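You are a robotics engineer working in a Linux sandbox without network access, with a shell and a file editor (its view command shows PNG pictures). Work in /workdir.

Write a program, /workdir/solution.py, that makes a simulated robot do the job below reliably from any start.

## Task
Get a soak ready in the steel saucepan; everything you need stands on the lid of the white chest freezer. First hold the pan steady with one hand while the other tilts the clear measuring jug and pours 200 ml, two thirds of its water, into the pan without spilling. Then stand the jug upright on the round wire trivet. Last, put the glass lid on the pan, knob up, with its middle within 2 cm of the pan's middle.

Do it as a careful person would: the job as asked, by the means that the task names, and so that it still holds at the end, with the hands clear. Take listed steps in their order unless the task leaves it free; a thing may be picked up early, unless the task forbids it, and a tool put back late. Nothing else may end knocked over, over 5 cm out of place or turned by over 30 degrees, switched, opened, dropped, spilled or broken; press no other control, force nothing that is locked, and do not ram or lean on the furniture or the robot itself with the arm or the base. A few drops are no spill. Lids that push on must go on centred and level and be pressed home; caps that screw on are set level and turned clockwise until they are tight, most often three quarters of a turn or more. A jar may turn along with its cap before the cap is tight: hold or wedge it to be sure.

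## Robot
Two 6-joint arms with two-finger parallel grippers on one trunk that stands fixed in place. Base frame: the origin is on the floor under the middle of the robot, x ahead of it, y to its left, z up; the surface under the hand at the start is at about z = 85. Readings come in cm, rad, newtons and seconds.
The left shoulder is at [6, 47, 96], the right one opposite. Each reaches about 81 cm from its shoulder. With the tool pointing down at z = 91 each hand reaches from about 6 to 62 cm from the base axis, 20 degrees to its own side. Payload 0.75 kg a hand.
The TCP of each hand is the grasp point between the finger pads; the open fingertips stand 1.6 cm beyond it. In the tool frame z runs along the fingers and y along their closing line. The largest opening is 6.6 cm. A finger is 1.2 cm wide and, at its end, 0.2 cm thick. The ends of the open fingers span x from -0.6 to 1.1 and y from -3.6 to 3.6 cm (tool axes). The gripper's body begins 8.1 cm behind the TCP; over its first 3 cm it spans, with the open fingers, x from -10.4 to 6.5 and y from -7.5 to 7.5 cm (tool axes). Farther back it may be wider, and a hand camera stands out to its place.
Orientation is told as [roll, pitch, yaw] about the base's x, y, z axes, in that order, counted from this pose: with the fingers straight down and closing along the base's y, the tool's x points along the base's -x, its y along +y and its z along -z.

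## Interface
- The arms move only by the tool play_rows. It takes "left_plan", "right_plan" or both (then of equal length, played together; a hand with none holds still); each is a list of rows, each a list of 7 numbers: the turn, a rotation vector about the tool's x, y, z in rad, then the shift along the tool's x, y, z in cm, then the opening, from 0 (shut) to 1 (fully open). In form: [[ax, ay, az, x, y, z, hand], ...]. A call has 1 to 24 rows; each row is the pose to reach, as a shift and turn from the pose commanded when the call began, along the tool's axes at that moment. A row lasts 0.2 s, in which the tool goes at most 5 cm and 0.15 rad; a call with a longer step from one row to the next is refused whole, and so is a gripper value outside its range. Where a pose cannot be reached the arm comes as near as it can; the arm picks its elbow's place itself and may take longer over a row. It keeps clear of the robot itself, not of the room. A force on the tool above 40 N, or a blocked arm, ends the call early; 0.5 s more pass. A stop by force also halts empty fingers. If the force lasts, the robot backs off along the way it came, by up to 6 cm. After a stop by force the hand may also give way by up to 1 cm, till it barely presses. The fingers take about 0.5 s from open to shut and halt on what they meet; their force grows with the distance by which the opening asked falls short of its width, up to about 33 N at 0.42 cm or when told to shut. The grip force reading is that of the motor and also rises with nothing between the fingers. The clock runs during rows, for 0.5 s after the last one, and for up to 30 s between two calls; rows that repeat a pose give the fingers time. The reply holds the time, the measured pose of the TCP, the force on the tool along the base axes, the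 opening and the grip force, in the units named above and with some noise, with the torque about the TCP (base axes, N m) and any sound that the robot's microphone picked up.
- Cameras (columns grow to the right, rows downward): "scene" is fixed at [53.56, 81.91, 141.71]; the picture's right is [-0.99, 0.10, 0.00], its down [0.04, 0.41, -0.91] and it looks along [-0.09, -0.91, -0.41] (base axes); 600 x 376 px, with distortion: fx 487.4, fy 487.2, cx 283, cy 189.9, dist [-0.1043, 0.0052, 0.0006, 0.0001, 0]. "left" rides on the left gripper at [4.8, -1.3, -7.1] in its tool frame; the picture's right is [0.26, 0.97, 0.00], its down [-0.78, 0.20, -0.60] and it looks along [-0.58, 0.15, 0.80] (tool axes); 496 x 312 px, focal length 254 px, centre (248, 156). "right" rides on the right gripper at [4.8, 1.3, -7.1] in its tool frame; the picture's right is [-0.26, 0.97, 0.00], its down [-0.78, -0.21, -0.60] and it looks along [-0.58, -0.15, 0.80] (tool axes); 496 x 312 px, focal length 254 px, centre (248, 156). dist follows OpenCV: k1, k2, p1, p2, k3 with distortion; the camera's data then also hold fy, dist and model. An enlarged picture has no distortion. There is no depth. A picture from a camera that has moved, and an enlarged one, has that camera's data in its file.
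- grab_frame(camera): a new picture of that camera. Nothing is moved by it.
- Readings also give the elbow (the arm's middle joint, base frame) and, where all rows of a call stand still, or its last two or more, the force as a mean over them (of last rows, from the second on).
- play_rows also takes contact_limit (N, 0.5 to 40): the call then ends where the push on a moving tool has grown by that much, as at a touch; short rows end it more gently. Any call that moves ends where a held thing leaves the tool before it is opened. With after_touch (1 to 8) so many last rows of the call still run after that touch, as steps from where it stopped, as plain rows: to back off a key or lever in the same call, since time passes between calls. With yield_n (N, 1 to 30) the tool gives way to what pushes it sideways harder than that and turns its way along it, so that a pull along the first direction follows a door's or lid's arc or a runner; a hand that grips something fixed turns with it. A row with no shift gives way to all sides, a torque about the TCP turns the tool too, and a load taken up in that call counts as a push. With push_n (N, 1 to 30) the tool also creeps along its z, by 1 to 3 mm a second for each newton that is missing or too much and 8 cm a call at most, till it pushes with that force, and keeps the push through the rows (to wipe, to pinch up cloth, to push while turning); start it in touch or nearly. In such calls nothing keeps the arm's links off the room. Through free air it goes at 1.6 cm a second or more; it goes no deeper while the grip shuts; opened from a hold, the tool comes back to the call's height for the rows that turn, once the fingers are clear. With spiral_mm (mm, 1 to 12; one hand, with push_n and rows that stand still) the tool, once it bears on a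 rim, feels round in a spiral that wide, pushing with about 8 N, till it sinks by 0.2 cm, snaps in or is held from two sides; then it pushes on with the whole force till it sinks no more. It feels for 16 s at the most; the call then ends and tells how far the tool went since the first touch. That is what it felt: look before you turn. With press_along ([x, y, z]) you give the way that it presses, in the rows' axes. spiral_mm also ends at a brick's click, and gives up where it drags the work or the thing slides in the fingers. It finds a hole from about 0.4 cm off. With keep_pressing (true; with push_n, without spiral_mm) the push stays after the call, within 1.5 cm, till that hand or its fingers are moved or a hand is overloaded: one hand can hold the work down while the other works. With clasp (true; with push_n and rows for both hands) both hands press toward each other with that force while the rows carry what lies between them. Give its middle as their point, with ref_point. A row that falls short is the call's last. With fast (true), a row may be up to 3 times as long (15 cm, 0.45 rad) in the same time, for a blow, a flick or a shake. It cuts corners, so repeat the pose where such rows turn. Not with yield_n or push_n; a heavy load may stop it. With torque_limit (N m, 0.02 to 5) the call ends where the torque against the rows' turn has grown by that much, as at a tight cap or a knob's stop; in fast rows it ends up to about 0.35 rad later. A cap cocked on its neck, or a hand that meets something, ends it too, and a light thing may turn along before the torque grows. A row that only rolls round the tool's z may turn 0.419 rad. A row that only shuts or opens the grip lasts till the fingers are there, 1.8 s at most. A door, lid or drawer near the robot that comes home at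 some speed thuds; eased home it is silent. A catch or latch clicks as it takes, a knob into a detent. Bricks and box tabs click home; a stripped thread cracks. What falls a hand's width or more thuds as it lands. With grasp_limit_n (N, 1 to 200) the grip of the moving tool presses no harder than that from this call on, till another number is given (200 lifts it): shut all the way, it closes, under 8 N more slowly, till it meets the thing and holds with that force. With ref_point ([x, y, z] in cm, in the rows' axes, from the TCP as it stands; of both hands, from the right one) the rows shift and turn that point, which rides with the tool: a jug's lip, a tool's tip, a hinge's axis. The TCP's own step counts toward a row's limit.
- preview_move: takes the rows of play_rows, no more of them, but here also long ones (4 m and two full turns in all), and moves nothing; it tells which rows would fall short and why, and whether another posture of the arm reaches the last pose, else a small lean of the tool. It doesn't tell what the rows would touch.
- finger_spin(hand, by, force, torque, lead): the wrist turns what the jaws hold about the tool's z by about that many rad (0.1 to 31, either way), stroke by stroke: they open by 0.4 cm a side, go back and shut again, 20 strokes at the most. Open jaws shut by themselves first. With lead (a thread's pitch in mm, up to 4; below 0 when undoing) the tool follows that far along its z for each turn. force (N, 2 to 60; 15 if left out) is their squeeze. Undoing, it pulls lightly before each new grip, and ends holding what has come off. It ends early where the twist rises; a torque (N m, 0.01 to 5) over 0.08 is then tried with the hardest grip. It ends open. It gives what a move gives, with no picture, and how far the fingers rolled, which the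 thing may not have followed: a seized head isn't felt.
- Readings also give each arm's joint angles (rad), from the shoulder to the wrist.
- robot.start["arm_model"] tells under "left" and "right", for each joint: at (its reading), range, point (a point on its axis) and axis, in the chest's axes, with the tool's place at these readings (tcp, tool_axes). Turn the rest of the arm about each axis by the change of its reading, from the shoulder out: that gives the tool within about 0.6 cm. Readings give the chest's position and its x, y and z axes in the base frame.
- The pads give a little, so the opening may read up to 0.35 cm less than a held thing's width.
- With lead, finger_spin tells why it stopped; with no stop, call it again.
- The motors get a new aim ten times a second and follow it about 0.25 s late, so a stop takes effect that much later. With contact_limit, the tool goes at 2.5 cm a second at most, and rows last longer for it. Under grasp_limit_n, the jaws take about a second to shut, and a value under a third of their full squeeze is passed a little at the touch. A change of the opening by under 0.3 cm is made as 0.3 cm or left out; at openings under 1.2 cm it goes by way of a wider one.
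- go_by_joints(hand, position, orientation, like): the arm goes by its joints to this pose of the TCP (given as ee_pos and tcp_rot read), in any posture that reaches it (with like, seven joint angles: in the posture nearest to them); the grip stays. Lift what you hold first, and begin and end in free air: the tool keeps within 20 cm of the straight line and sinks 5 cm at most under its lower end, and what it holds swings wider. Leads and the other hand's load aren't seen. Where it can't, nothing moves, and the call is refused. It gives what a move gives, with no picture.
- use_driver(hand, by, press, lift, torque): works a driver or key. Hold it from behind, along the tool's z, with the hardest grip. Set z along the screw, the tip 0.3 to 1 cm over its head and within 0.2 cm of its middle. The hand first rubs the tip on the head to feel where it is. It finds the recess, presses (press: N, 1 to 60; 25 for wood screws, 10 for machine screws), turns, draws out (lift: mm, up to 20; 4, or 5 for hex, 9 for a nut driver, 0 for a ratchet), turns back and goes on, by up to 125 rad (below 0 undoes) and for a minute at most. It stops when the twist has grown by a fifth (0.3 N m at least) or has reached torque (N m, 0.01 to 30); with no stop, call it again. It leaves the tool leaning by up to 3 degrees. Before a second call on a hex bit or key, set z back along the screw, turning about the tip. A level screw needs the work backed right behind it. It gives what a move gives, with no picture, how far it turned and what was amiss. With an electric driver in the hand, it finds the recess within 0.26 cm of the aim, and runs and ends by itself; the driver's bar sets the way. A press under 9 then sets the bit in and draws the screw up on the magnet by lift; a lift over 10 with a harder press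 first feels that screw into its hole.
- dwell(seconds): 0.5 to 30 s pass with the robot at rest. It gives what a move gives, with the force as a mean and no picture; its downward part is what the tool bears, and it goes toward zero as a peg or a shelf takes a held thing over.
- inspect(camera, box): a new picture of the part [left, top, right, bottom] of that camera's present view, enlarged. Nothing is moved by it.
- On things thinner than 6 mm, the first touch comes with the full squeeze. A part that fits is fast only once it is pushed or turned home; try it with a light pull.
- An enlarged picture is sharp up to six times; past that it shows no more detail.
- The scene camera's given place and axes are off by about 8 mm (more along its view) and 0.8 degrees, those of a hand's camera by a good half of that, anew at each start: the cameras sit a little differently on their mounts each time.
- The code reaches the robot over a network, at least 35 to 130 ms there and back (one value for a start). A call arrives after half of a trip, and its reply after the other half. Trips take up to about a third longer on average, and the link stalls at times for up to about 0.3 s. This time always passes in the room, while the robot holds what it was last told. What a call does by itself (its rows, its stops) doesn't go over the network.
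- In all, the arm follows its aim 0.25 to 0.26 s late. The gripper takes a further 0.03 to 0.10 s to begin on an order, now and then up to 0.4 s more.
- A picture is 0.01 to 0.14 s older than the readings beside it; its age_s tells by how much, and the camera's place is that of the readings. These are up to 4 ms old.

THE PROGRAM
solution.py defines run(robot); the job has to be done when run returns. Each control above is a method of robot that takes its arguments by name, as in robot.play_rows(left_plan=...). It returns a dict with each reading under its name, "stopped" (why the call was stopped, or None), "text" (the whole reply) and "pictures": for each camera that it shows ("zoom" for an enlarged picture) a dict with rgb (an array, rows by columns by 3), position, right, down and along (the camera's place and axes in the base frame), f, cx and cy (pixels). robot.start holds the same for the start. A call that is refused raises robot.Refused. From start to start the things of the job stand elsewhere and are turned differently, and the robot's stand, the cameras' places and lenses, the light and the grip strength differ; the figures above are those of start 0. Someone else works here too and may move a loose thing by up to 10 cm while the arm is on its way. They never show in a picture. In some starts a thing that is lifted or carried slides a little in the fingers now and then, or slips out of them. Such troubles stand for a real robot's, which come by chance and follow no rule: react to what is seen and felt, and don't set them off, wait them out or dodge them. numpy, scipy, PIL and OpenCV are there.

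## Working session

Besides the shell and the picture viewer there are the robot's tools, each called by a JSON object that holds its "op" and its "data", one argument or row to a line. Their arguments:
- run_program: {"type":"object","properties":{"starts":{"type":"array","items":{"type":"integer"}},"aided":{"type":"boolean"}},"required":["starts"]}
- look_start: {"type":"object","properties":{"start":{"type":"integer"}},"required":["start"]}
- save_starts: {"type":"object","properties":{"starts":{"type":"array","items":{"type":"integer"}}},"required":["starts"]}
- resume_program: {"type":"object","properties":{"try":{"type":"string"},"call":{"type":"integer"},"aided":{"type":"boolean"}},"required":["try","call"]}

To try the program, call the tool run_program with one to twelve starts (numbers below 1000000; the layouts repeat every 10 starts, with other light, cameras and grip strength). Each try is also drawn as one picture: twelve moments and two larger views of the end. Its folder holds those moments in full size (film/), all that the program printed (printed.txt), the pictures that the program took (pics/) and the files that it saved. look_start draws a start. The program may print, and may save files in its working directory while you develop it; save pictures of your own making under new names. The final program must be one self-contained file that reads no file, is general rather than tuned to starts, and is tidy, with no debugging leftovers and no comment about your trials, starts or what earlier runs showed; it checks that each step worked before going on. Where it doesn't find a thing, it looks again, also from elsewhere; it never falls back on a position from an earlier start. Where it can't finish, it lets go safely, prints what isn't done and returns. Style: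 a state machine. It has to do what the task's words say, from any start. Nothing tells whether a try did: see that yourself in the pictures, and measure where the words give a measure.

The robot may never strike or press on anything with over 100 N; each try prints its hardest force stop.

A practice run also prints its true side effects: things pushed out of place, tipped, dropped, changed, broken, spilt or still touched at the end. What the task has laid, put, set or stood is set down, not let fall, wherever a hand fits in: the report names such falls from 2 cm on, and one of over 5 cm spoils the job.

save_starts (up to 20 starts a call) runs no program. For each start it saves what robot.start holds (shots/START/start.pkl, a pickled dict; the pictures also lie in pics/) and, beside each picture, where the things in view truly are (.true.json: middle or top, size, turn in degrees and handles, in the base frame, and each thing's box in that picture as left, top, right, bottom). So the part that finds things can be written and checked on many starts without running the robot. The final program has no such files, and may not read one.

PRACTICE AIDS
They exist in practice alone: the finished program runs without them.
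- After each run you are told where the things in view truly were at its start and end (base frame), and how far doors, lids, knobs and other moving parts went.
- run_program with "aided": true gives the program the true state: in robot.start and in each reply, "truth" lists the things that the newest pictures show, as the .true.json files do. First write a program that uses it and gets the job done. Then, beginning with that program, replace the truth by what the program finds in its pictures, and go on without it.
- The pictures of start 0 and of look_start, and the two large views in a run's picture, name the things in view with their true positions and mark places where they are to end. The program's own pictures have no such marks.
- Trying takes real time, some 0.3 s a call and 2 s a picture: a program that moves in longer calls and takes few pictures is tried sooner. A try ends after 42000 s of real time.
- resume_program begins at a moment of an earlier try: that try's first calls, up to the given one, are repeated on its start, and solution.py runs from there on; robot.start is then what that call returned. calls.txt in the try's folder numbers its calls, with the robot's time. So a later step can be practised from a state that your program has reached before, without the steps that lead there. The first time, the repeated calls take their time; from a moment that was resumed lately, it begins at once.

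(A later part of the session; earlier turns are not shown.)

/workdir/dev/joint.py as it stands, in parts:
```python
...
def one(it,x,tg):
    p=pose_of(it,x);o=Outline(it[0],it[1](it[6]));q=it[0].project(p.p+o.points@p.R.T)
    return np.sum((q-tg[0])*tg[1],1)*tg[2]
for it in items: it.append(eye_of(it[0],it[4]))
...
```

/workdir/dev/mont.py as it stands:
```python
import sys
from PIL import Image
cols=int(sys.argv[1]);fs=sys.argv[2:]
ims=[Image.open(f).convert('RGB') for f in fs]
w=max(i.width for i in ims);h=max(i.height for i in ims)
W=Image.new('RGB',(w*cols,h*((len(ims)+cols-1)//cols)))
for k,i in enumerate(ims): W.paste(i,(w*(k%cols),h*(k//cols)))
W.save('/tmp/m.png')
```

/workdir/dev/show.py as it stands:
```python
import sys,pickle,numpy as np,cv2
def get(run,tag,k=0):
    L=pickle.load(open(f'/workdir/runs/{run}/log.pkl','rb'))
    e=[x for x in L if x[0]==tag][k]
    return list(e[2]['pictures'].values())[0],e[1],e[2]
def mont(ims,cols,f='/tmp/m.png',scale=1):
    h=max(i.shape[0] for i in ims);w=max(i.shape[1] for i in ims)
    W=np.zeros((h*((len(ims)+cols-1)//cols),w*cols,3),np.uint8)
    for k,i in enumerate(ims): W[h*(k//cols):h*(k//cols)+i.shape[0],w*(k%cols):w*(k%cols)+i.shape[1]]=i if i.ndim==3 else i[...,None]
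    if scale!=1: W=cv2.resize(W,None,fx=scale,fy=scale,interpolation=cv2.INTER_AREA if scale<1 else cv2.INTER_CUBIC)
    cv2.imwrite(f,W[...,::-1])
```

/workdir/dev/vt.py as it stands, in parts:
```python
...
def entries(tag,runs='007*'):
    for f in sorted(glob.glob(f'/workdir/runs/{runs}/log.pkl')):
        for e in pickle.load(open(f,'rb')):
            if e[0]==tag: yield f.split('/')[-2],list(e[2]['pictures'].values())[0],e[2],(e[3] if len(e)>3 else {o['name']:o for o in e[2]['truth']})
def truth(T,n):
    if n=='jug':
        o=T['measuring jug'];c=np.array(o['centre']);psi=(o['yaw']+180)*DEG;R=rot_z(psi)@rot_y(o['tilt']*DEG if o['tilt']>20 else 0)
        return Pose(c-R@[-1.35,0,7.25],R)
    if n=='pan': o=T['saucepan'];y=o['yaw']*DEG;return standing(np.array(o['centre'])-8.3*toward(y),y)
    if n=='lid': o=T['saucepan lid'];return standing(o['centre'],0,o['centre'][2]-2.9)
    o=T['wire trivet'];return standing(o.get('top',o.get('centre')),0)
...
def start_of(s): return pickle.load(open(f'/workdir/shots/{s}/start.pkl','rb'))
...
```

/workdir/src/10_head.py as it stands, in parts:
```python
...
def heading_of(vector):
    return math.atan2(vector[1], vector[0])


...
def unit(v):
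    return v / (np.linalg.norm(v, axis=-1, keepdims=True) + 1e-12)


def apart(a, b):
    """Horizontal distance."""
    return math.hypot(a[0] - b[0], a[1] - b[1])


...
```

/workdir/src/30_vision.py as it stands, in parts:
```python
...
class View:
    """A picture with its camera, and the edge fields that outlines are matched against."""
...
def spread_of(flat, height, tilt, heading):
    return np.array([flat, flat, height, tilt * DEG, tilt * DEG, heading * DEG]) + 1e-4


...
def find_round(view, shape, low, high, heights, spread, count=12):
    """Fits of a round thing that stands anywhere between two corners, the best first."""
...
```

```bash
cd /workdir; sed -i 's/    return np.sum((q-tg\[0\])\*tg\[1\],1)\*tg\[2\]/    return np.sum((q-tg[0])*tg[1],1)*tg[2] if len(q)==len(tg[0]) else 0*tg[2]/' dev/joint.py; time python dev/joint.py
```

```text
skip pre 007_start12 0.51 0.15
skip pre 007_start16 0.61 0.16
skip pre 007_start17 0.52 0.18
skip pre 007_start5 0.76 0.24
skip pre 007_start9 0.48 0.16
0 1.13
1 1.07
2 0.9
3 0.89
4 0.7
5 0.68
6 0.68
7 0.6
8 0.58
9 0.56
10 0.48
11 0.47
{'JUG_FOOT': 4.98, 'JUG_TOP': 6.0, 'JUG_RIM': 5.94, 'JUG_SPOUT': 1.08, 'SPOUT_HALF': 0.52, 'JUG_WALL': 0.18, 'JUG_FLOOR': 0.3, 'JUG_SOLE': 4.87, 'JUG_INNER': 4.99, 'MARK_FROM': 1.15, 'BAR_X': 9.61, 'BAR_TOP': 13.16, 'BAR_BEND': 1.81, 'BAR_WIDE': 1.16, 'BAR_THICK': 0.54, 'BAR_LEAN': 0.26, 'JUG_HEIGHT': 14.38, 'PAN_HEIGHT': 9.08, 'PAN_RIM': 8.86, 'PAN_MOUTH': 8.39, 'PAN_MOUTH_Z': 8.42, 'PAN_BODY': 8.49, 'PAN_FOOT': 8.31, 'PAN_FOOT_Z': -0.21, 'PAN_NEAR': 8.73, 'PAN_NEAR_Z': 8.98, 'GRIP_THICK': 0.7, 'LID_RIM': 9.0, 'LID_RIM_Z': 0.83, 'LID_GLASS': 8.2, 'LID_GLASS_Z': 1.12, 'KNOB': 2.05, 'KNOB_Z': 4.96, 'KNOB_HALF': 0.65, 'STEM_FOOT': 1.17, 'STEM_TOP': 0.94, 'TRIVET': 11.52, 'TRIVET_Z': 1.1, 'WIRE_STEP':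 3.01, 'WIRE_Z': 1.2, 'LV0': 4.13, 'LV1': 4.13, 'LV2': 4.23, 'LV3': 4.14, 'LV4': 4.13, 'LV5': 4.15, 'LV6': 4.15, 'LV7': 4.11, 'MARKS0': 6.56, 'MARKS1': 8.0, 'MARKS2': 9.36, 'MARKS3': 10.75, 'MARKS4': 11.99, 'GRIP_Z0': 7.11, 'GRIP_Z1': 7.72, 'GRIP_Z2': 8.03, 'GRIP_Z3': 7.88, 'GRIP_Z4': 8.01, 'GRIP_Z5': 8.4, 'GRIP_Z6': 8.85, 'GRIP_WIDE0': 1.08, 'GRIP_WIDE1': 0.82, 'GRIP_WIDE2': 0.87, 'GRIP_WIDE3': 1.0, 'GRIP_WIDE4': 1.13, 'GRIP_WIDE5': 1.26, 'GRIP_WIDE6': 1.24}
007_start12 [ 0.83  0.58 -0.67  0.89 -0.15 -0.3 ] [-0.81  0.8  -0.42] [ 49.54  93.53 128.83]
007_start16 [ 0.39 -0.68  0.25 -0.37 -0.6  -0.27] [ 0.29  0.05 -0.77] [ 54.3  -90.09 137.66]
007_start17 [-0.11 -0.66  0.56  0.22  0.49  0.46] [ 0.39 -0.72  0.29] [ 16.71  87.5  140.59]
007_start18 [ 0.17  0.3   0.66 -0.17  0.71  0.55] [ 0.09 -0.72  0.18] [ 14.64 -98.2  124.89]
007_start3 [-0.35 -0.28 -0.46  0.32 -0.56  0.05] [0.33 0.34 0.43] [ 51.59 116.79 144.6 ]
007_start5 [ 0.98 -0.51  0.99 -0.13  0.2   0.69] [ 1.02 -0.74 -0.78] [ 34.43 -76.38 138.72]
007_start8 [ 0.22 -0.41  0.2   0.42 -0.28  0.75] [-0.21 -0.31  0.35] [ 43.94  97.11 131.16]
007_start9 [-0.21  0.26 -0.44  0.93  0.56  0.06] [-0.14  0.3   0.44] [ 64.93 -82.95 135.15]
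real	0m50.690s
user	0m48.075s
sys	0m2.581s
```

```bash
cd /workdir; python dev/mont.py 1 /tmp/j_pan.png /tmp/j_lid.png
```

```text
(no output)
```

View /tmp/m.png

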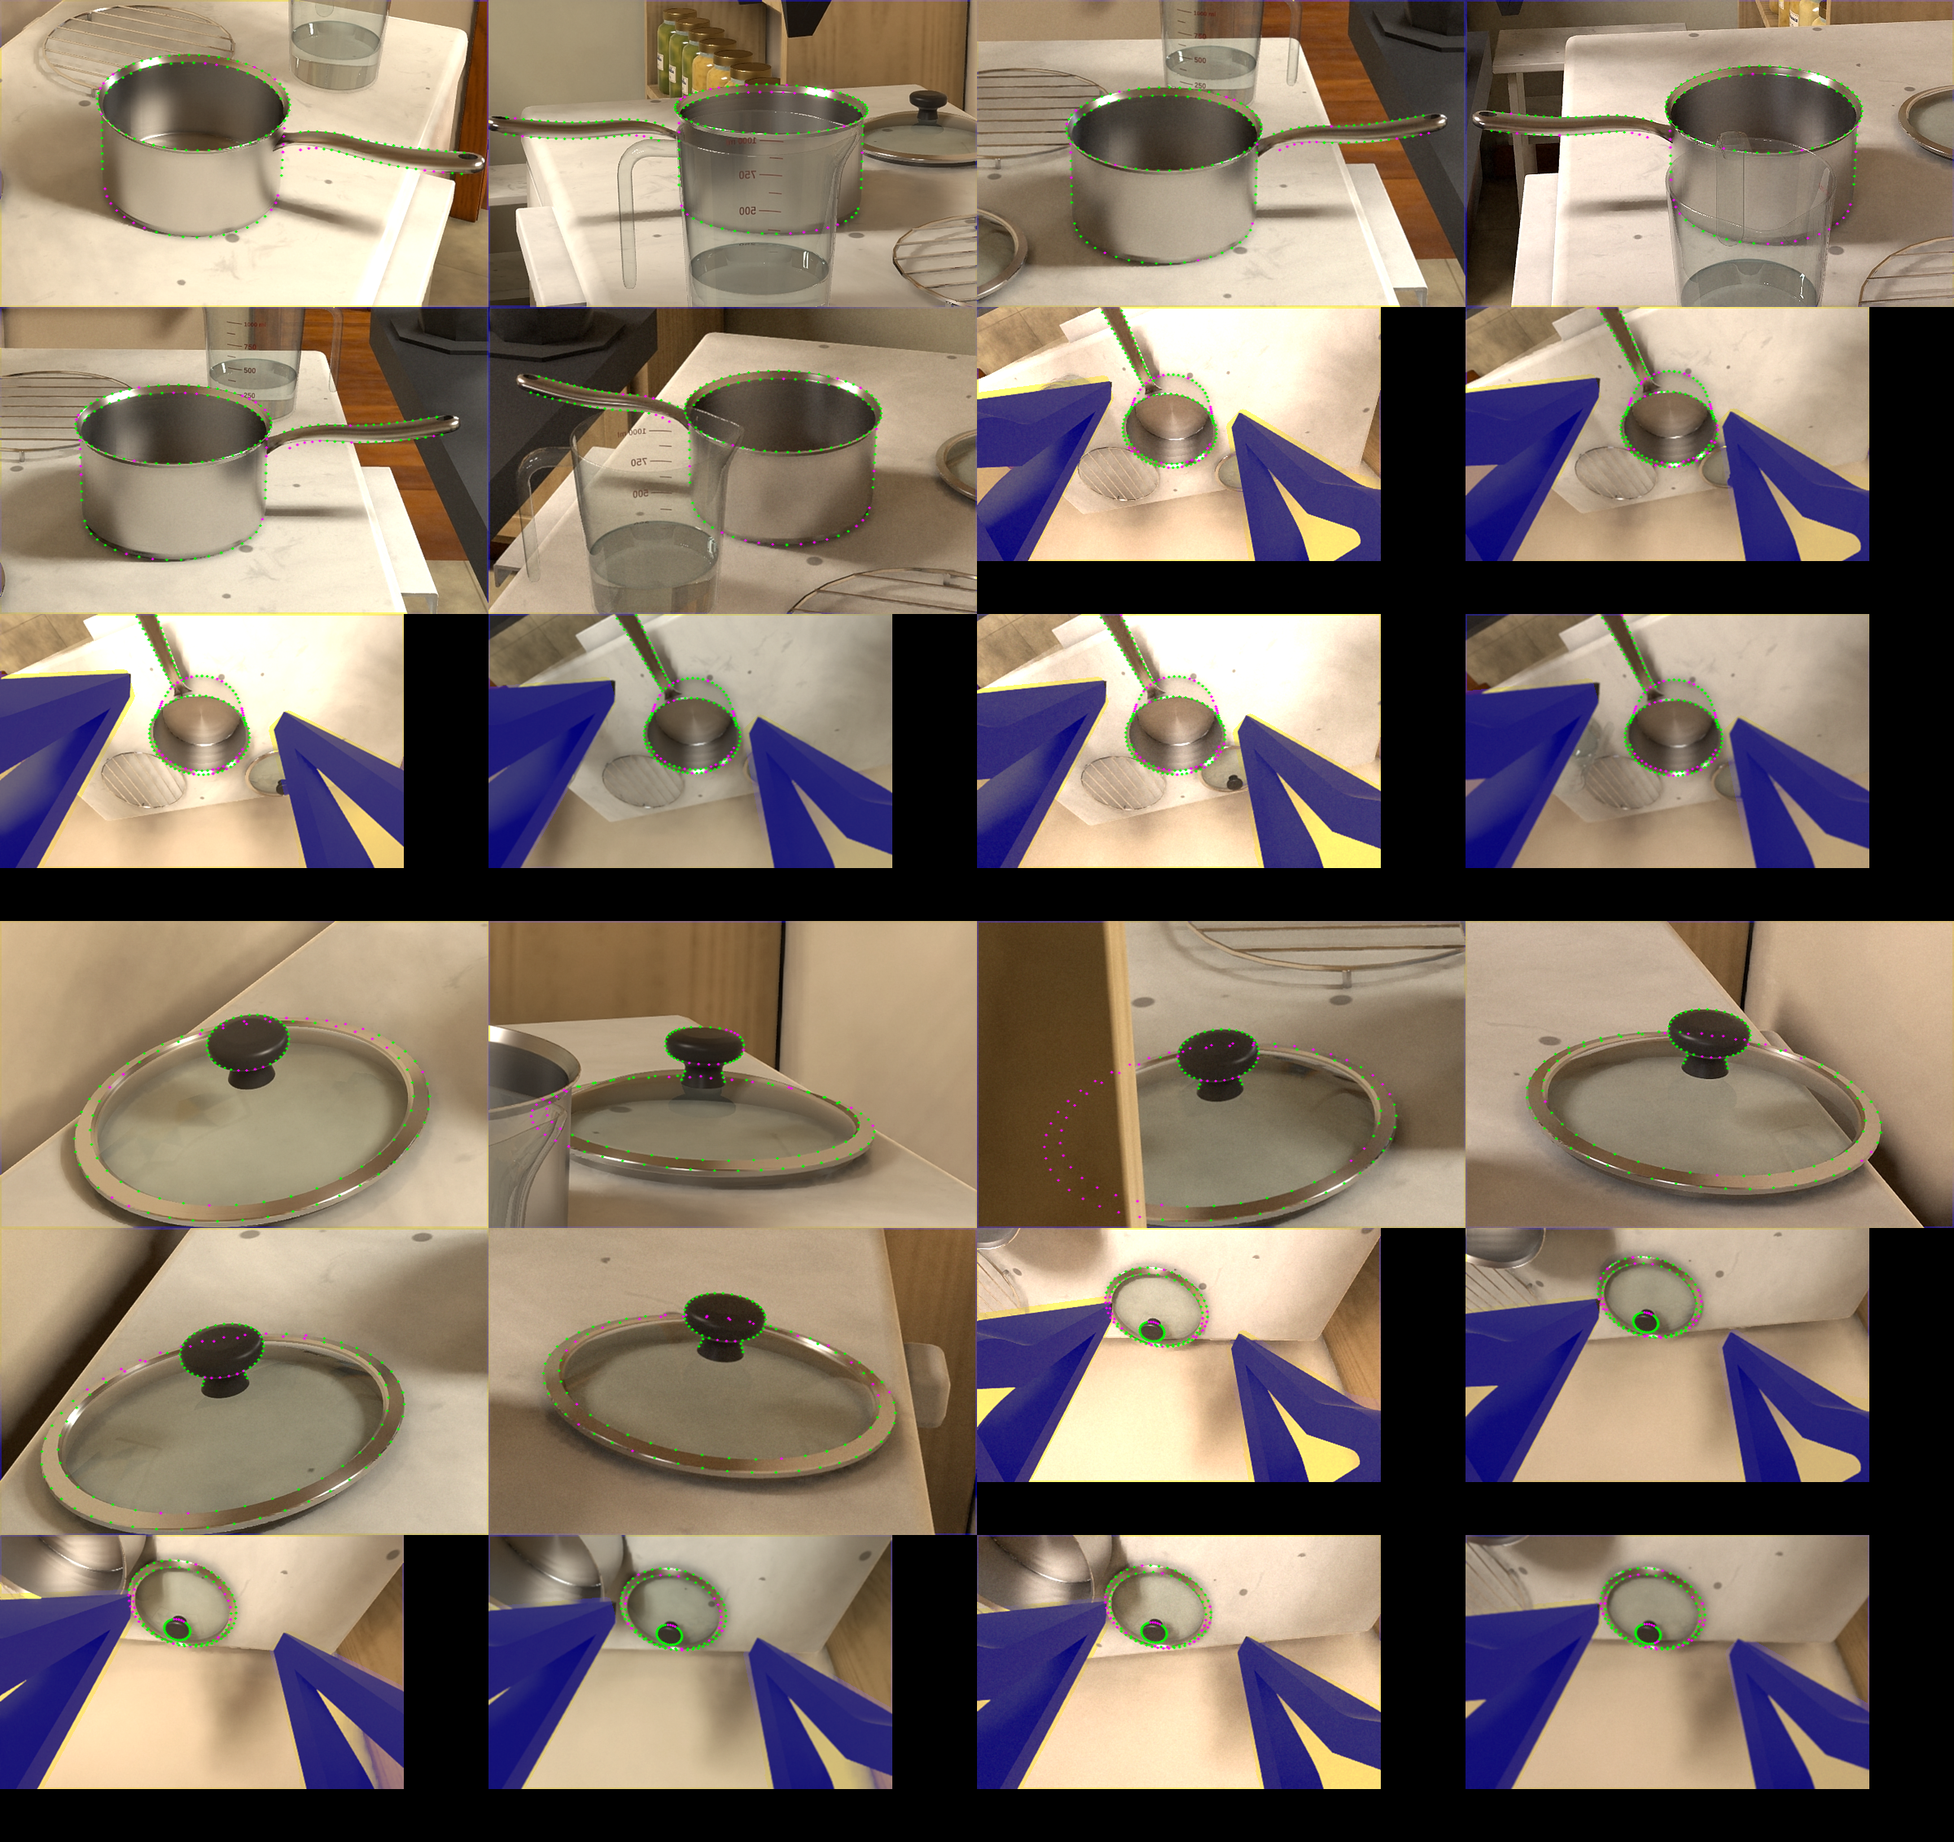

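```bash
cd /workdir; cat > src/20_shapes.py <<'E'
# ---------------------------------------------------------------- the things' outlines
# Each thing has its origin under the middle of its round body. The jug's x axis runs to
# its spout and the pan's to its handle. An outline is a list of strokes as seen from `eye`.

EDGE, DARK, WATER = range(3)            # any edge; dark inside; water inside
Stroke = namedtuple("Stroke", "points kind weight")

JUG_HEIGHT, JUG_FLOOR, JUG_BAR = 14.45, 0.35, 9.55
LIP = np.array([7.1, 0.0, JUG_HEIGHT])
FULL_LEVEL = 4.2
PAN_RIM, PAN_HEIGHT = 8.86, 9.25
LID_RIM, KNOB_HEIGHT, LID_SEAT = 9.0, 5.12, 8.6
TRIVET_RIM, TRIVET_HEIGHT = 11.5, 1.5


def circle(radius, z, angles):
    return np.stack([radius * np.cos(angles), radius * np.sin(angles), z + 0 * angles], -1)


def around(count):
    return np.linspace(0, 2 * math.pi, count + 1)


def drum(radius, low, high):
    return np.concatenate([circle(radius, z, around(16)) for z in (low, high)])


def near_side(eye, radius, count):
    """Angles of the part of an upright round wall that faces the eye."""
    half = math.acos(min(1.0, radius / max(math.hypot(eye[0], eye[1]), 1e-6)))
    return heading_of(eye) + np.linspace(-half, half, count + 1)


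def flanks(eye, low, high, count, kind=EDGE):
    """The two side lines of a cone between (radius, z) low and high."""
    slope = (high[0] - low[0]) / (high[1] - low[1])
    cosine = (low[0] + slope * (eye[2] - low[1])) / max(math.hypot(eye[0], eye[1]), 1e-6)
    if abs(cosine) > 0.95:
        return []
    radius, z = np.linspace(low, high, count + 1).T
    return [Stroke(circle(radius, z, heading_of(eye) + side * math.acos(cosine) + 0 * z)[::side], kind, 1.0)
            for side in (1, -1)]


def bar_sides(eye, middle, wide, thick):
    """The two side lines of a bar of oval section that lies in the plane y = 0."""
    along = unit(np.gradient(middle, axis=0))
    across, face = np.array([0.0, 1.0, 0.0]), np.cross(along, [0.0, 1.0, 0.0])
    out = unit(np.cross(along, middle - eye))
    a, b = wide * out[:, 1], thick * np.sum(out * face, -1)
    offset = ((wide * a)[:, None] * across + (thick * b)[:, None] * face) / np.hypot(a, b)[:, None]
    return [Stroke(middle + side * offset, EDGE, 1.0) for side in (1, -1)]


def jug_radius(z):
    return 4.98 + 0.0705 * z


def water_radius(level):
    return jug_radius(level) - 0.18


def volume_at(level):
    low, high = water_radius(JUG_FLOOR), water_radius(level)
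    return math.pi * (level - JUG_FLOOR) * (low * low + low * high + high * high) / 3


def jug_body(eye):
    front = near_side(eye, 5.0, 20)
    return (flanks(eye, (jug_radius(0.5), 0.5), (jug_radius(12.8), 12.8), 20)
            + [Stroke(circle(4.87, 0.05, front), EDGE, 0.4), Stroke(circle(4.9, JUG_FLOOR, front), EDGE, 0.7)])


def jug_water(eye, level):
    if level is None or eye[2] < level + 2:
        return []
    surface = circle(water_radius(level), level, around(36))
    return [Stroke(surface, WATER, 1.0), Stroke(surface, EDGE, 0.5)]


def round_jug(eye):
    """What is the same from all sides of the standing jug."""
    return jug_body(eye) + jug_water(eye, FULL_LEVEL) + [Stroke(circle(5.94, JUG_HEIGHT, around(40)), EDGE, 0.7)]


def jug_handle(eye):
    arc = np.linspace(0, math.pi / 2, 6)
    x = np.r_[np.linspace(6.0, 7.8, 4)[:-1], 7.8 + 1.8 * np.sin(arc), np.linspace(9.6, 9.35, 13)[1:]]
    z = np.r_[[13.23] * 3, 11.43 + 1.8 * np.cos(arc), np.linspace(11.43, 3.6, 13)[1:]]
    return bar_sides(eye, np.stack([-x, 0 * x, z], -1), 1.16, 0.54)


def jug(eye, level=None):
    angles = around(64) - math.pi
    spout = 1.1 * np.sin(np.clip(1 - np.abs(angles) / 0.52, 0, 1) * math.pi / 2) ** 2
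    marks = [Stroke(circle(jug_radius(z), z, np.linspace(1.17, 1.48 - 0.14 * (i % 2), 4 - i % 2)), EDGE, 0.7)
             for i, z in enumerate([6.63, 8.07, 9.44, 10.8, 12.06])]
    rim = Stroke(circle(5.94 + spout, JUG_HEIGHT, angles), EDGE, 1.0)
    return jug_body(eye) + [rim] + jug_handle(eye) + marks + jug_water(eye, level)


def full_jug(eye):
    return jug(eye, FULL_LEVEL)


def round_pan(eye):
    front = heading_of(eye)
    return [Stroke(circle(PAN_RIM, PAN_HEIGHT, front + np.linspace(1.1, 5.18, 37)), EDGE, 1.0),
            Stroke(circle(8.73, 9.15, front + np.linspace(-1.1, 1.1, 21)), EDGE, 1.0),
            Stroke(circle(8.39, 8.6, front + np.linspace(1.7, 4.58, 22)), DARK, 0.7),
            Stroke(circle(8.31, 0.0, near_side(eye, 8.31, 20)), EDGE, 0.7)] + flanks(eye, (8.49, 1.2), (8.49, 8.0), 8)


def pan(eye):
    knots = [10.0, 11.5, 13.5, 16.0, 19.0, 22.0, 24.5]
    x = np.linspace(knots[0], knots[-1], 21)
    z = np.interp(x, knots, [7.45, 7.98, 8.25, 8.1, 8.17, 8.56, 9.0])
    wide = np.interp(x, knots, [0.95, 0.82, 0.87, 1.0, 1.13, 1.26, 1.24])
    return round_pan(eye) + bar_sides(eye, np.stack([x, 0 * x, z], -1), wide, 0.6 * wide)


def lid(eye):
    sight = unit(eye - KNOB_HEIGHT * UP)
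    side = unit(np.cross(UP, sight))
    angles = around(36)[:, None]
    squash = math.sqrt(max(abs(sight[2]), 0.05))
    out = unit(np.cos(angles) * squash * side + np.sin(angles) * np.cross(sight, side))
    knob = KNOB_HEIGHT * UP + 1.4 * unit(out * [1, 1, 0]) + 0.65 * out
    stem = flanks(eye, (1.17, 3.05), (0.94, 3.75), 3, DARK) if sight[2] < 0.5 else []
    return stem + [Stroke(knob, DARK, 1.0), Stroke(circle(LID_RIM, 0.98, around(48)), EDGE, 1.0),
                   Stroke(circle(8.2, 1.27, around(40)), EDGE, 0.6)]


def round_trivet(eye):
    return [Stroke(circle(TRIVET_RIM, 1.27, around(80)), EDGE, 1.0)]


def trivet(eye):
    ends = [(math.sqrt(TRIVET_RIM ** 2 - y ** 2) - 0.7, y) for y in np.arange(-9.0, 9.1, 3.0)]
    return round_trivet(eye) + [Stroke(np.linspace([-x, y, 1.37], [x, y, 1.37], 9), EDGE, 1.0) for x, y in ends]


def finger_edges(gap, back):
    """The inner and the outer edge of the finger on the +y side, `back` cm from its tip."""
    back = np.asarray(back, float)[:, None]
    return ([0.0, gap / 2, 1.56] + back * [-0.335, 0.086, -1],
            [0.94, gap / 2 + 0.29, 1.56] + back * [0.214, 0.403, -1])


def fingers(gap):
    """The fingers as their own camera sees them, in the tool's frame."""
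    inner, outer = finger_edges(gap, np.linspace(0, 4.2, 15))
    tip = np.linspace(outer[0] - [0, 0.29, 0], inner[0], 7)
    return [Stroke((edge * [1, side, 1])[::side], DARK, 1.0) for edge in (outer[::-1], tip, inner) for side in (1, -1)]


def finger_bodies(gap):
    """Convex bodies that cover the fingers, in the tool's frame."""
    blade = np.concatenate(finger_edges(gap, [0, 6.5]))
    root = np.array([[x, gap / 2 + y, z] for x in (-2.0, 2.0) for y in (0.6, 3.4) for z in (-3.3, -5.5)])
    return [body * [1, side, 1] for body in (blade, root) for side in (1, -1)]


E
python -c "
exec(open('/workdir/dev/vt.py').read())
print([round(volume_at(z)) for z in (1.7,3.62,4.2,6.63,8.07,9.44,10.8,12.06)])"; sed -n '/^def run/,$p' solution.py; cat /tmp/body.py | head -20
```

```text
[101, 251, 298, 503, 631, 757, 887, 1011]
def run(robot):
    Rr=Hand(robot,'right');L=Hand(robot,'left');log=[];T={o['name']:o for o in robot.start['truth']};out=[]
    def note(r):
        T.update({o['name']:o for o in r['truth']});return r
    def pic(t,h): r=note(robot.grab_frame(camera=h.side));log.append((t,h.r,r,dict(T)))
    def zm(t,p,s): r=note(zoom(robot,np.array(p,float),s));log.append((t,Rr.r,r,dict(T)))
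    def jug(): o=T['measuring jug'];y=o['yaw']*D;J=np.array(o['centre'])-1.35*dirv(y);J[2]=85;return J,y
    def panp(): o=T['saucepan'];y=o['yaw']*D;J=np.array(o['centre'])-8.3*dirv(y);J[2]=85;return J,y
    def lid(): J=np.array(T['saucepan lid']['centre']);J[2]=85;return J
    def az(h,p): d=p-SH[h.side];return np.arctan2(d[1],d[0])
    def over(h,P,dist,heading,dip):
        R=tool(heading,dip);d=R@np.array([-np.sin(24*D),0,np.cos(24*D)]);p=P-dist*d-R@CAM[h.side][0]
        h.jump(p,R)
    try:
        zm('table',[52,0,88],24);J,y=jug();P,py=panp()
        zm('zjug',J+[0,0,7],11);zm('zpan',P+[-5,0,5],14);zm('zlid',lid()+[0,0,3],8);zm('ztrivet',np.array(T['wire trivet'].get('top',T['wire trivet'].get('centre'))),9)
        over(L,P+[-8,0,8],36,-35*D,85*D);pic('toppan',L)
        over(Rr,J+[0,0,8],27,az(Rr,J),90*D);pic('topjug',Rr)
        # turn the jug by its wall
        J,y=jug();y1=az(Rr,J)-135*D;turn=wrap(y1-y)
        if abs(turn)>35*D:
            best=None
            for phi in np.array([60,90,120,-60,-90,-120])*D:
                for s in(1,-1):
                    G=5.65*dirv(phi)+[0,0,12.8];RG=Rz(phi)@Ry(4*D)@Rz(s*np.pi/2)@DOWN
                    qs=[ik('right',J+Rz(y+np.pi+turn*t)@G+[0,0,dz],Rz(y+np.pi+turn*t)@RG) for t,dz in[(0,7)]+[(t,2) for t in np.linspace(0,1,9)]]
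                    if all(qs):
                        qs=np.array([q[0] for q in qs])
                        if np.abs(np.diff(qs,axis=0)).max()<1:
                            m=min((qs-LIM[:,0]).min(),(LIM[:,1]-qs).min())
                            if best is None or m>best[0]: best=(m,G,RG,phi)
            m,G,RG,phi=best;Rj=Rz(y+np.pi)
            Rr.jump(J+Rj@G+[0,0,7],Rj@RG);Rr.fingers(.7);pic('prepinch',Rr)
            Rr.goto(J+Rj@G,Rj@RG,v=1);pic('prepinch',Rr);Rr.fingers(0,6);g0=Rr.gap
            Rr.goto(J+Rj@G+[0,0,2],Rj@RG,v=.7,n=2);pic('pinched',Rr);zm('zpinched',J+[0,0,9],12);o=T['measuring jug'];out.append(('pinch',int(phi/D),g0,Rr.gap,o['tilt'],o['foot_top_z']))
            dp=Rr.ap-Rr.p;n=int(abs(turn)/.1)+1
            Rr.play([(J+Rz(turn*t)@Rj@G+[0,0,2]+dp,Rz(turn*t)@Rj@RG) for t in np.arange(1,n+1)/n])
            Rj=Rz(turn)@Rj;Rr.goto(J+Rj@G+[0,0,-.3],Rj@RG,v=.5,n=2);Rr.fingers(.6,5);Rr.line(Rr.ap+[0,0,7],Rr.aR);pic('unpinched',Rr)
            J2,y=jug();out.append(('turned',J2-J,int(wrap(y-y1)/D),T['measuring jug']['tilt']));J=J2
        # handle views
        G=np.array([-9.4,0,10.0]);RG=tool(-np.pi/2,20*D);Rj=Rz(y+np.pi);p=J+Rj@G;R=Rj@RG
        Rr.jump(p-14*R[:,2]+[0,0,8],R);Rr.fingers(.7)
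        for d in(14,7):
            Rr.goto(p-d*R[:,2]-.5*R[:,1],R,n=2);pic('pre',Rr)
        Rr.goto(p-14*R[:,2]+[0,0,8],R,n=1)
        # pan
        P,py=panp();RL=tool(py+np.pi,60*D);g=P+21.5*dirv(py)+[0,0,8.8]
        L.jump(g-13*RL[:,2],RL);L.fingers(1);pic('prepan',L);P,py=panp();g=P+21.5*dirv(py)+[0,0,8.8]
        L.goto(g-6*RL[:,2],RL,n=2);pic('prepan',L);L.goto(g,RL,n=2);pic('prepan',L);L.fingers(0,6,grasp_limit_n=15);pic('heldpan',L);out.append(('pan',L.gap))
        L.fingers(1,grasp_limit_n=200);L.goto(g+[0,0,14],RL,n=1)
        # lid
        K=lid()+[0,0,5.4];h=az(L,K);dip=max(d for d in range(20,46) if np.linalg.norm(K-19.97*tool(h,d*D)[:,2]-SH['left'])<58.3 or d==20)
        R=tool(h,dip*D);over(L,K-[0,0,3],36,h,70*D);pic('toplid',L)
        L.jump(K-14*R[:,2]+[0,0,4],R);pic('prelid',L);K=lid()+[0,0,5.4]
        L.goto(K-6*R[:,2],R,n=2);pic('prelid',L);L.goto(K,R,v=1,n=3);pic('prelid',L);zm('zlidin',K,9);L.fingers(0,6);g0=L.gap
        L.goto(K+[0,0,3]-1*dirv(h),R,v=.7,n=2);pic('heldlid',L);o=T['saucepan lid'];out.append(('lid',dip,g0,L.gap,o['tilt'],np.array(o['handles'][0])-L.p))
        P,py=panp();h2=az(L,P);R2=tool(h2,dip*D);K2=P+[0,0,14.3]
        L.goto(K+[0,0,13]-3*dirv(h),R,n=1);L.goto(K2+[0,0,4],R2,n=2);pic('overpan',L);zm('zoverpan',P+[0,0,10],11)
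        o=T['saucepan lid'];e=np.array(o['handles'][0])-L.p;out.append(('over',L.gap,o['tilt'],e,L.q))
        K2[:2]-=e[:2];L.goto(K2+[0,0,2],R2,n=2);zs=[]
        for k in range(4): L.line(L.ap-[0,0,1.2],L.aR,v=.4);zs.append((round(L.p[2],2),L.F[2]))
        out.append(zs);L.fingers(1,5);L.line(L.ap-8*L.aR[:,2]+[0,0,3],L.aR);zm('zdone',P+[0,0,10],11)
        over(L,P+[0,0,10],30,h2,85*D);pic('done',L);o=T['saucepan lid'];out.append(('end',np.array(o['centre'])-panp()[0],o['tilt']))
    finally:
        for o in out: print(*o)
        pickle.dump(log,open('log.pkl','wb'))
def wrap(a): return (a+np.pi)%(2*np.pi)-np.pi
CAM={'left':(np.array([4.8,-1.3,-7.1]),np.array([-.58,.15,.8])),'right':(np.array([4.8,1.3,-7.1]),np.array([-.58,-.15,.8]))}
def run(robot):
    Rr=Hand(robot,'right');L=Hand(robot,'left');log=[];T={o['name']:o for o in robot.start['truth']};out=[]
    def note(r):
        T.update({o['name']:o for o in r['truth']});return r
    def pic(t,h): r=note(robot.grab_frame(camera=h.side));log.append((t,h.r,r,dict(T)))
    def zm(t,p,s): r=note(zoom(robot,np.array(p,float),s));log.append((t,Rr.r,r,dict(T)))
    def jug(): o=T['measuring jug'];y=o['yaw']*D;J=np.array(o['centre'])-1.35*dirv(y);J[2]=85;return J,y
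    def panp(): o=T['saucepan'];y=o['yaw']*D;J=np.array(o['centre'])-8.3*dirv(y);J[2]=85;return J,y
    def lid(): J=np.array(T['saucepan lid']['centre']);J[2]=85;return J
    def az(h,p): d=p-SH[h.side];return np.arctan2(d[1],d[0])
    def over(h,P,dist,heading,dip):
        R=tool(heading,dip);d=R@np.array([-np.sin(24*D),0,np.cos(24*D)]);p=P-dist*d-R@CAM[h.side][0]
        h.jump(p,R)
    try:
        zm('table',[52,0,88],24);J,y=jug();P,py=panp()
        zm('zjug',J+[0,0,7],11);zm('zpan',P+[-5,0,5],14);zm('zlid',lid()+[0,0,3],8);zm('ztrivet',np.array(T['wire trivet'].get('top',T['wire trivet'].get('centre'))),9)
        over(L,P+[-8,0,8],36,-35*D,85*D);pic('toppan',L)
        over(Rr,J+[0,0,8],27,az(Rr,J),90*D);pic('topjug',Rr)
```

```bash
cd /workdir; cat > /tmp/a.py <<'E'
exec(open('/workdir/dev/vt.py').read())
RS={'jug':round_jug,'pan':round_pan,'lid':lid,'trivet':round_trivet}
def test(v,T,hs,sp,names=RS):
    o=[]
    for n in names:
        t=truth(T,n);t0=time.time();fs=find_round(v,RS[n],(28,-36),(80,42),hs,sp)
        k=[i for i,f in enumerate(fs) if apart(f.p,t.p)<5]
        bad=[f for f in fs if apart(f.p,t.p)>=5]
        o.append(f"{n} {k[0] if k else '-'} {fs[k[0]].score if k else 0:.2f}/{fs[k[0]].seen if k else 0:.1f} d{apart(fs[k[0]].p,t.p) if k else 0:.1f} vs {bad[0].score if bad else 0:.2f} {time.time()-t0:.1f}s")
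    return ' | '.join(o)
ims=[]
for run,pic,r,T in entries('table'):
    print(run,test(View(pic),T,[85.],spread_of(3,1,.7,.1)));ims.append(pic['rgb'])
mont(ims,3)
import json
for s in range(0,20):
    S=start_of(s);T={o['name']:o for o in S['truth']} if 'truth' in S else None
    if s==0: print(S.keys(),os.listdir('/workdir/shots/0/pics'));print(open(glob.glob('/workdir/shots/0/pics/*scene.true.json')[0]).read()[:300])
E
time python /tmp/a.py
```

```text
007_start12 jug 0 0.28/1.0 d0.8 vs 0.21 0.4s | pan 0 0.69/1.0 d1.5 vs 0.28 0.2s | lid 0 0.64/1.0 d1.3 vs 0.38 0.2s | trivet 0 0.48/1.0 d4.8 vs 0.38 0.1s
007_start16 jug 0 0.69/1.0 d1.3 vs 0.17 0.3s | pan 0 0.80/1.0 d1.7 vs 0.23 0.2s | lid 0 0.65/1.0 d2.0 vs 0.41 0.2s | trivet 0 0.79/0.8 d2.1 vs 0.58 0.1s
007_start17 jug 0 0.61/1.0 d1.3 vs 0.20 0.3s | pan 0 0.74/1.0 d0.5 vs 0.29 0.2s | lid 0 0.71/0.9 d0.1 vs 0.46 0.2s | trivet 0 0.50/1.0 d0.8 vs 0.38 0.1s
007_start18 jug 0 0.57/1.0 d1.1 vs 0.31 0.3s | pan 0 0.65/1.0 d1.4 vs 0.39 0.2s | lid 0 0.62/1.0 d2.4 vs 0.40 0.2s | trivet 0 0.74/1.0 d1.5 vs 0.68 0.1s
007_start3 jug 0 0.41/1.0 d0.6 vs 0.24 0.3s | pan 0 0.69/1.0 d0.6 vs 0.31 0.2s | lid 0 0.46/1.0 d0.7 vs 0.43 0.2s | trivet 0 0.53/1.0 d2.4 vs 0.40 0.1s
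007_start5 jug 0 0.60/1.0 d0.4 vs 0.29 0.3s | pan 0 0.75/1.0 d0.7 vs 0.27 0.2s | lid 0 0.69/1.0 d0.3 vs 0.39 0.2s | trivet 2 0.80/1.0 d0.2 vs 0.81 0.1s
007_start8 jug 0 0.45/1.0 d1.9 vs 0.24 0.3s | pan 0 0.73/1.0 d1.5 vs 0.21 0.2s | lid 0 0.70/1.0 d1.4 vs 0.37 0.2s | trivet 1 0.50/1.0 d2.2 vs 0.54 0.1s
007_start9 jug 0 0.58/1.0 d1.9 vs 0.19 0.3s | pan 0 0.75/1.0 d1.7 vs 0.30 0.2s | lid 0 0.66/1.0 d1.3 vs 0.32 0.2s | trivet 0 0.87/1.0 d0.9 vs 0.74 0.1s
dict_keys(['stopped', 'text', 'clock', 'left_ee_pos', 'left_tcp_rot', 'left_ft_force', 'left_ft_torque', 'left_finger_gap', 'left_finger_force', 'left_joint angles', 'left_elbow', 'right_ee_pos', 'right_tcp_rot', 'right_ft_force', 'right_ft_torque', 'right_finger_gap', 'right_finger_force', 'right_joint angles', 'right_elbow', 'chest position', 'chest axes', 'pictures', 'arm_model']) ['000_scene.png', '000_left.json', '000_left.png', '000_scene.json', '000_scene.true.json', '000_right.true.json', '000_right.png', '000_left.true.json', '000_right.json']
{"time_s": 0.0, "things": [{"name": "saucepan", "centre": [38.7, 12.2, 89.9], "size": [34.4, 17.8, 9.7], "yaw": 180.0, "tilt": 0, "foot_top_z": [85.0, 94.7], "handles": [[27.8, 12.2, 93.5]], "box": [229, 245, 424, 345]}, {"name": "measuring jug", "centre": [39.6, -18.0, 92.2], "size": [17.3, 12.0, 1
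real	0m7.178s
user	0m7.037s
sys	0m0.385s
```

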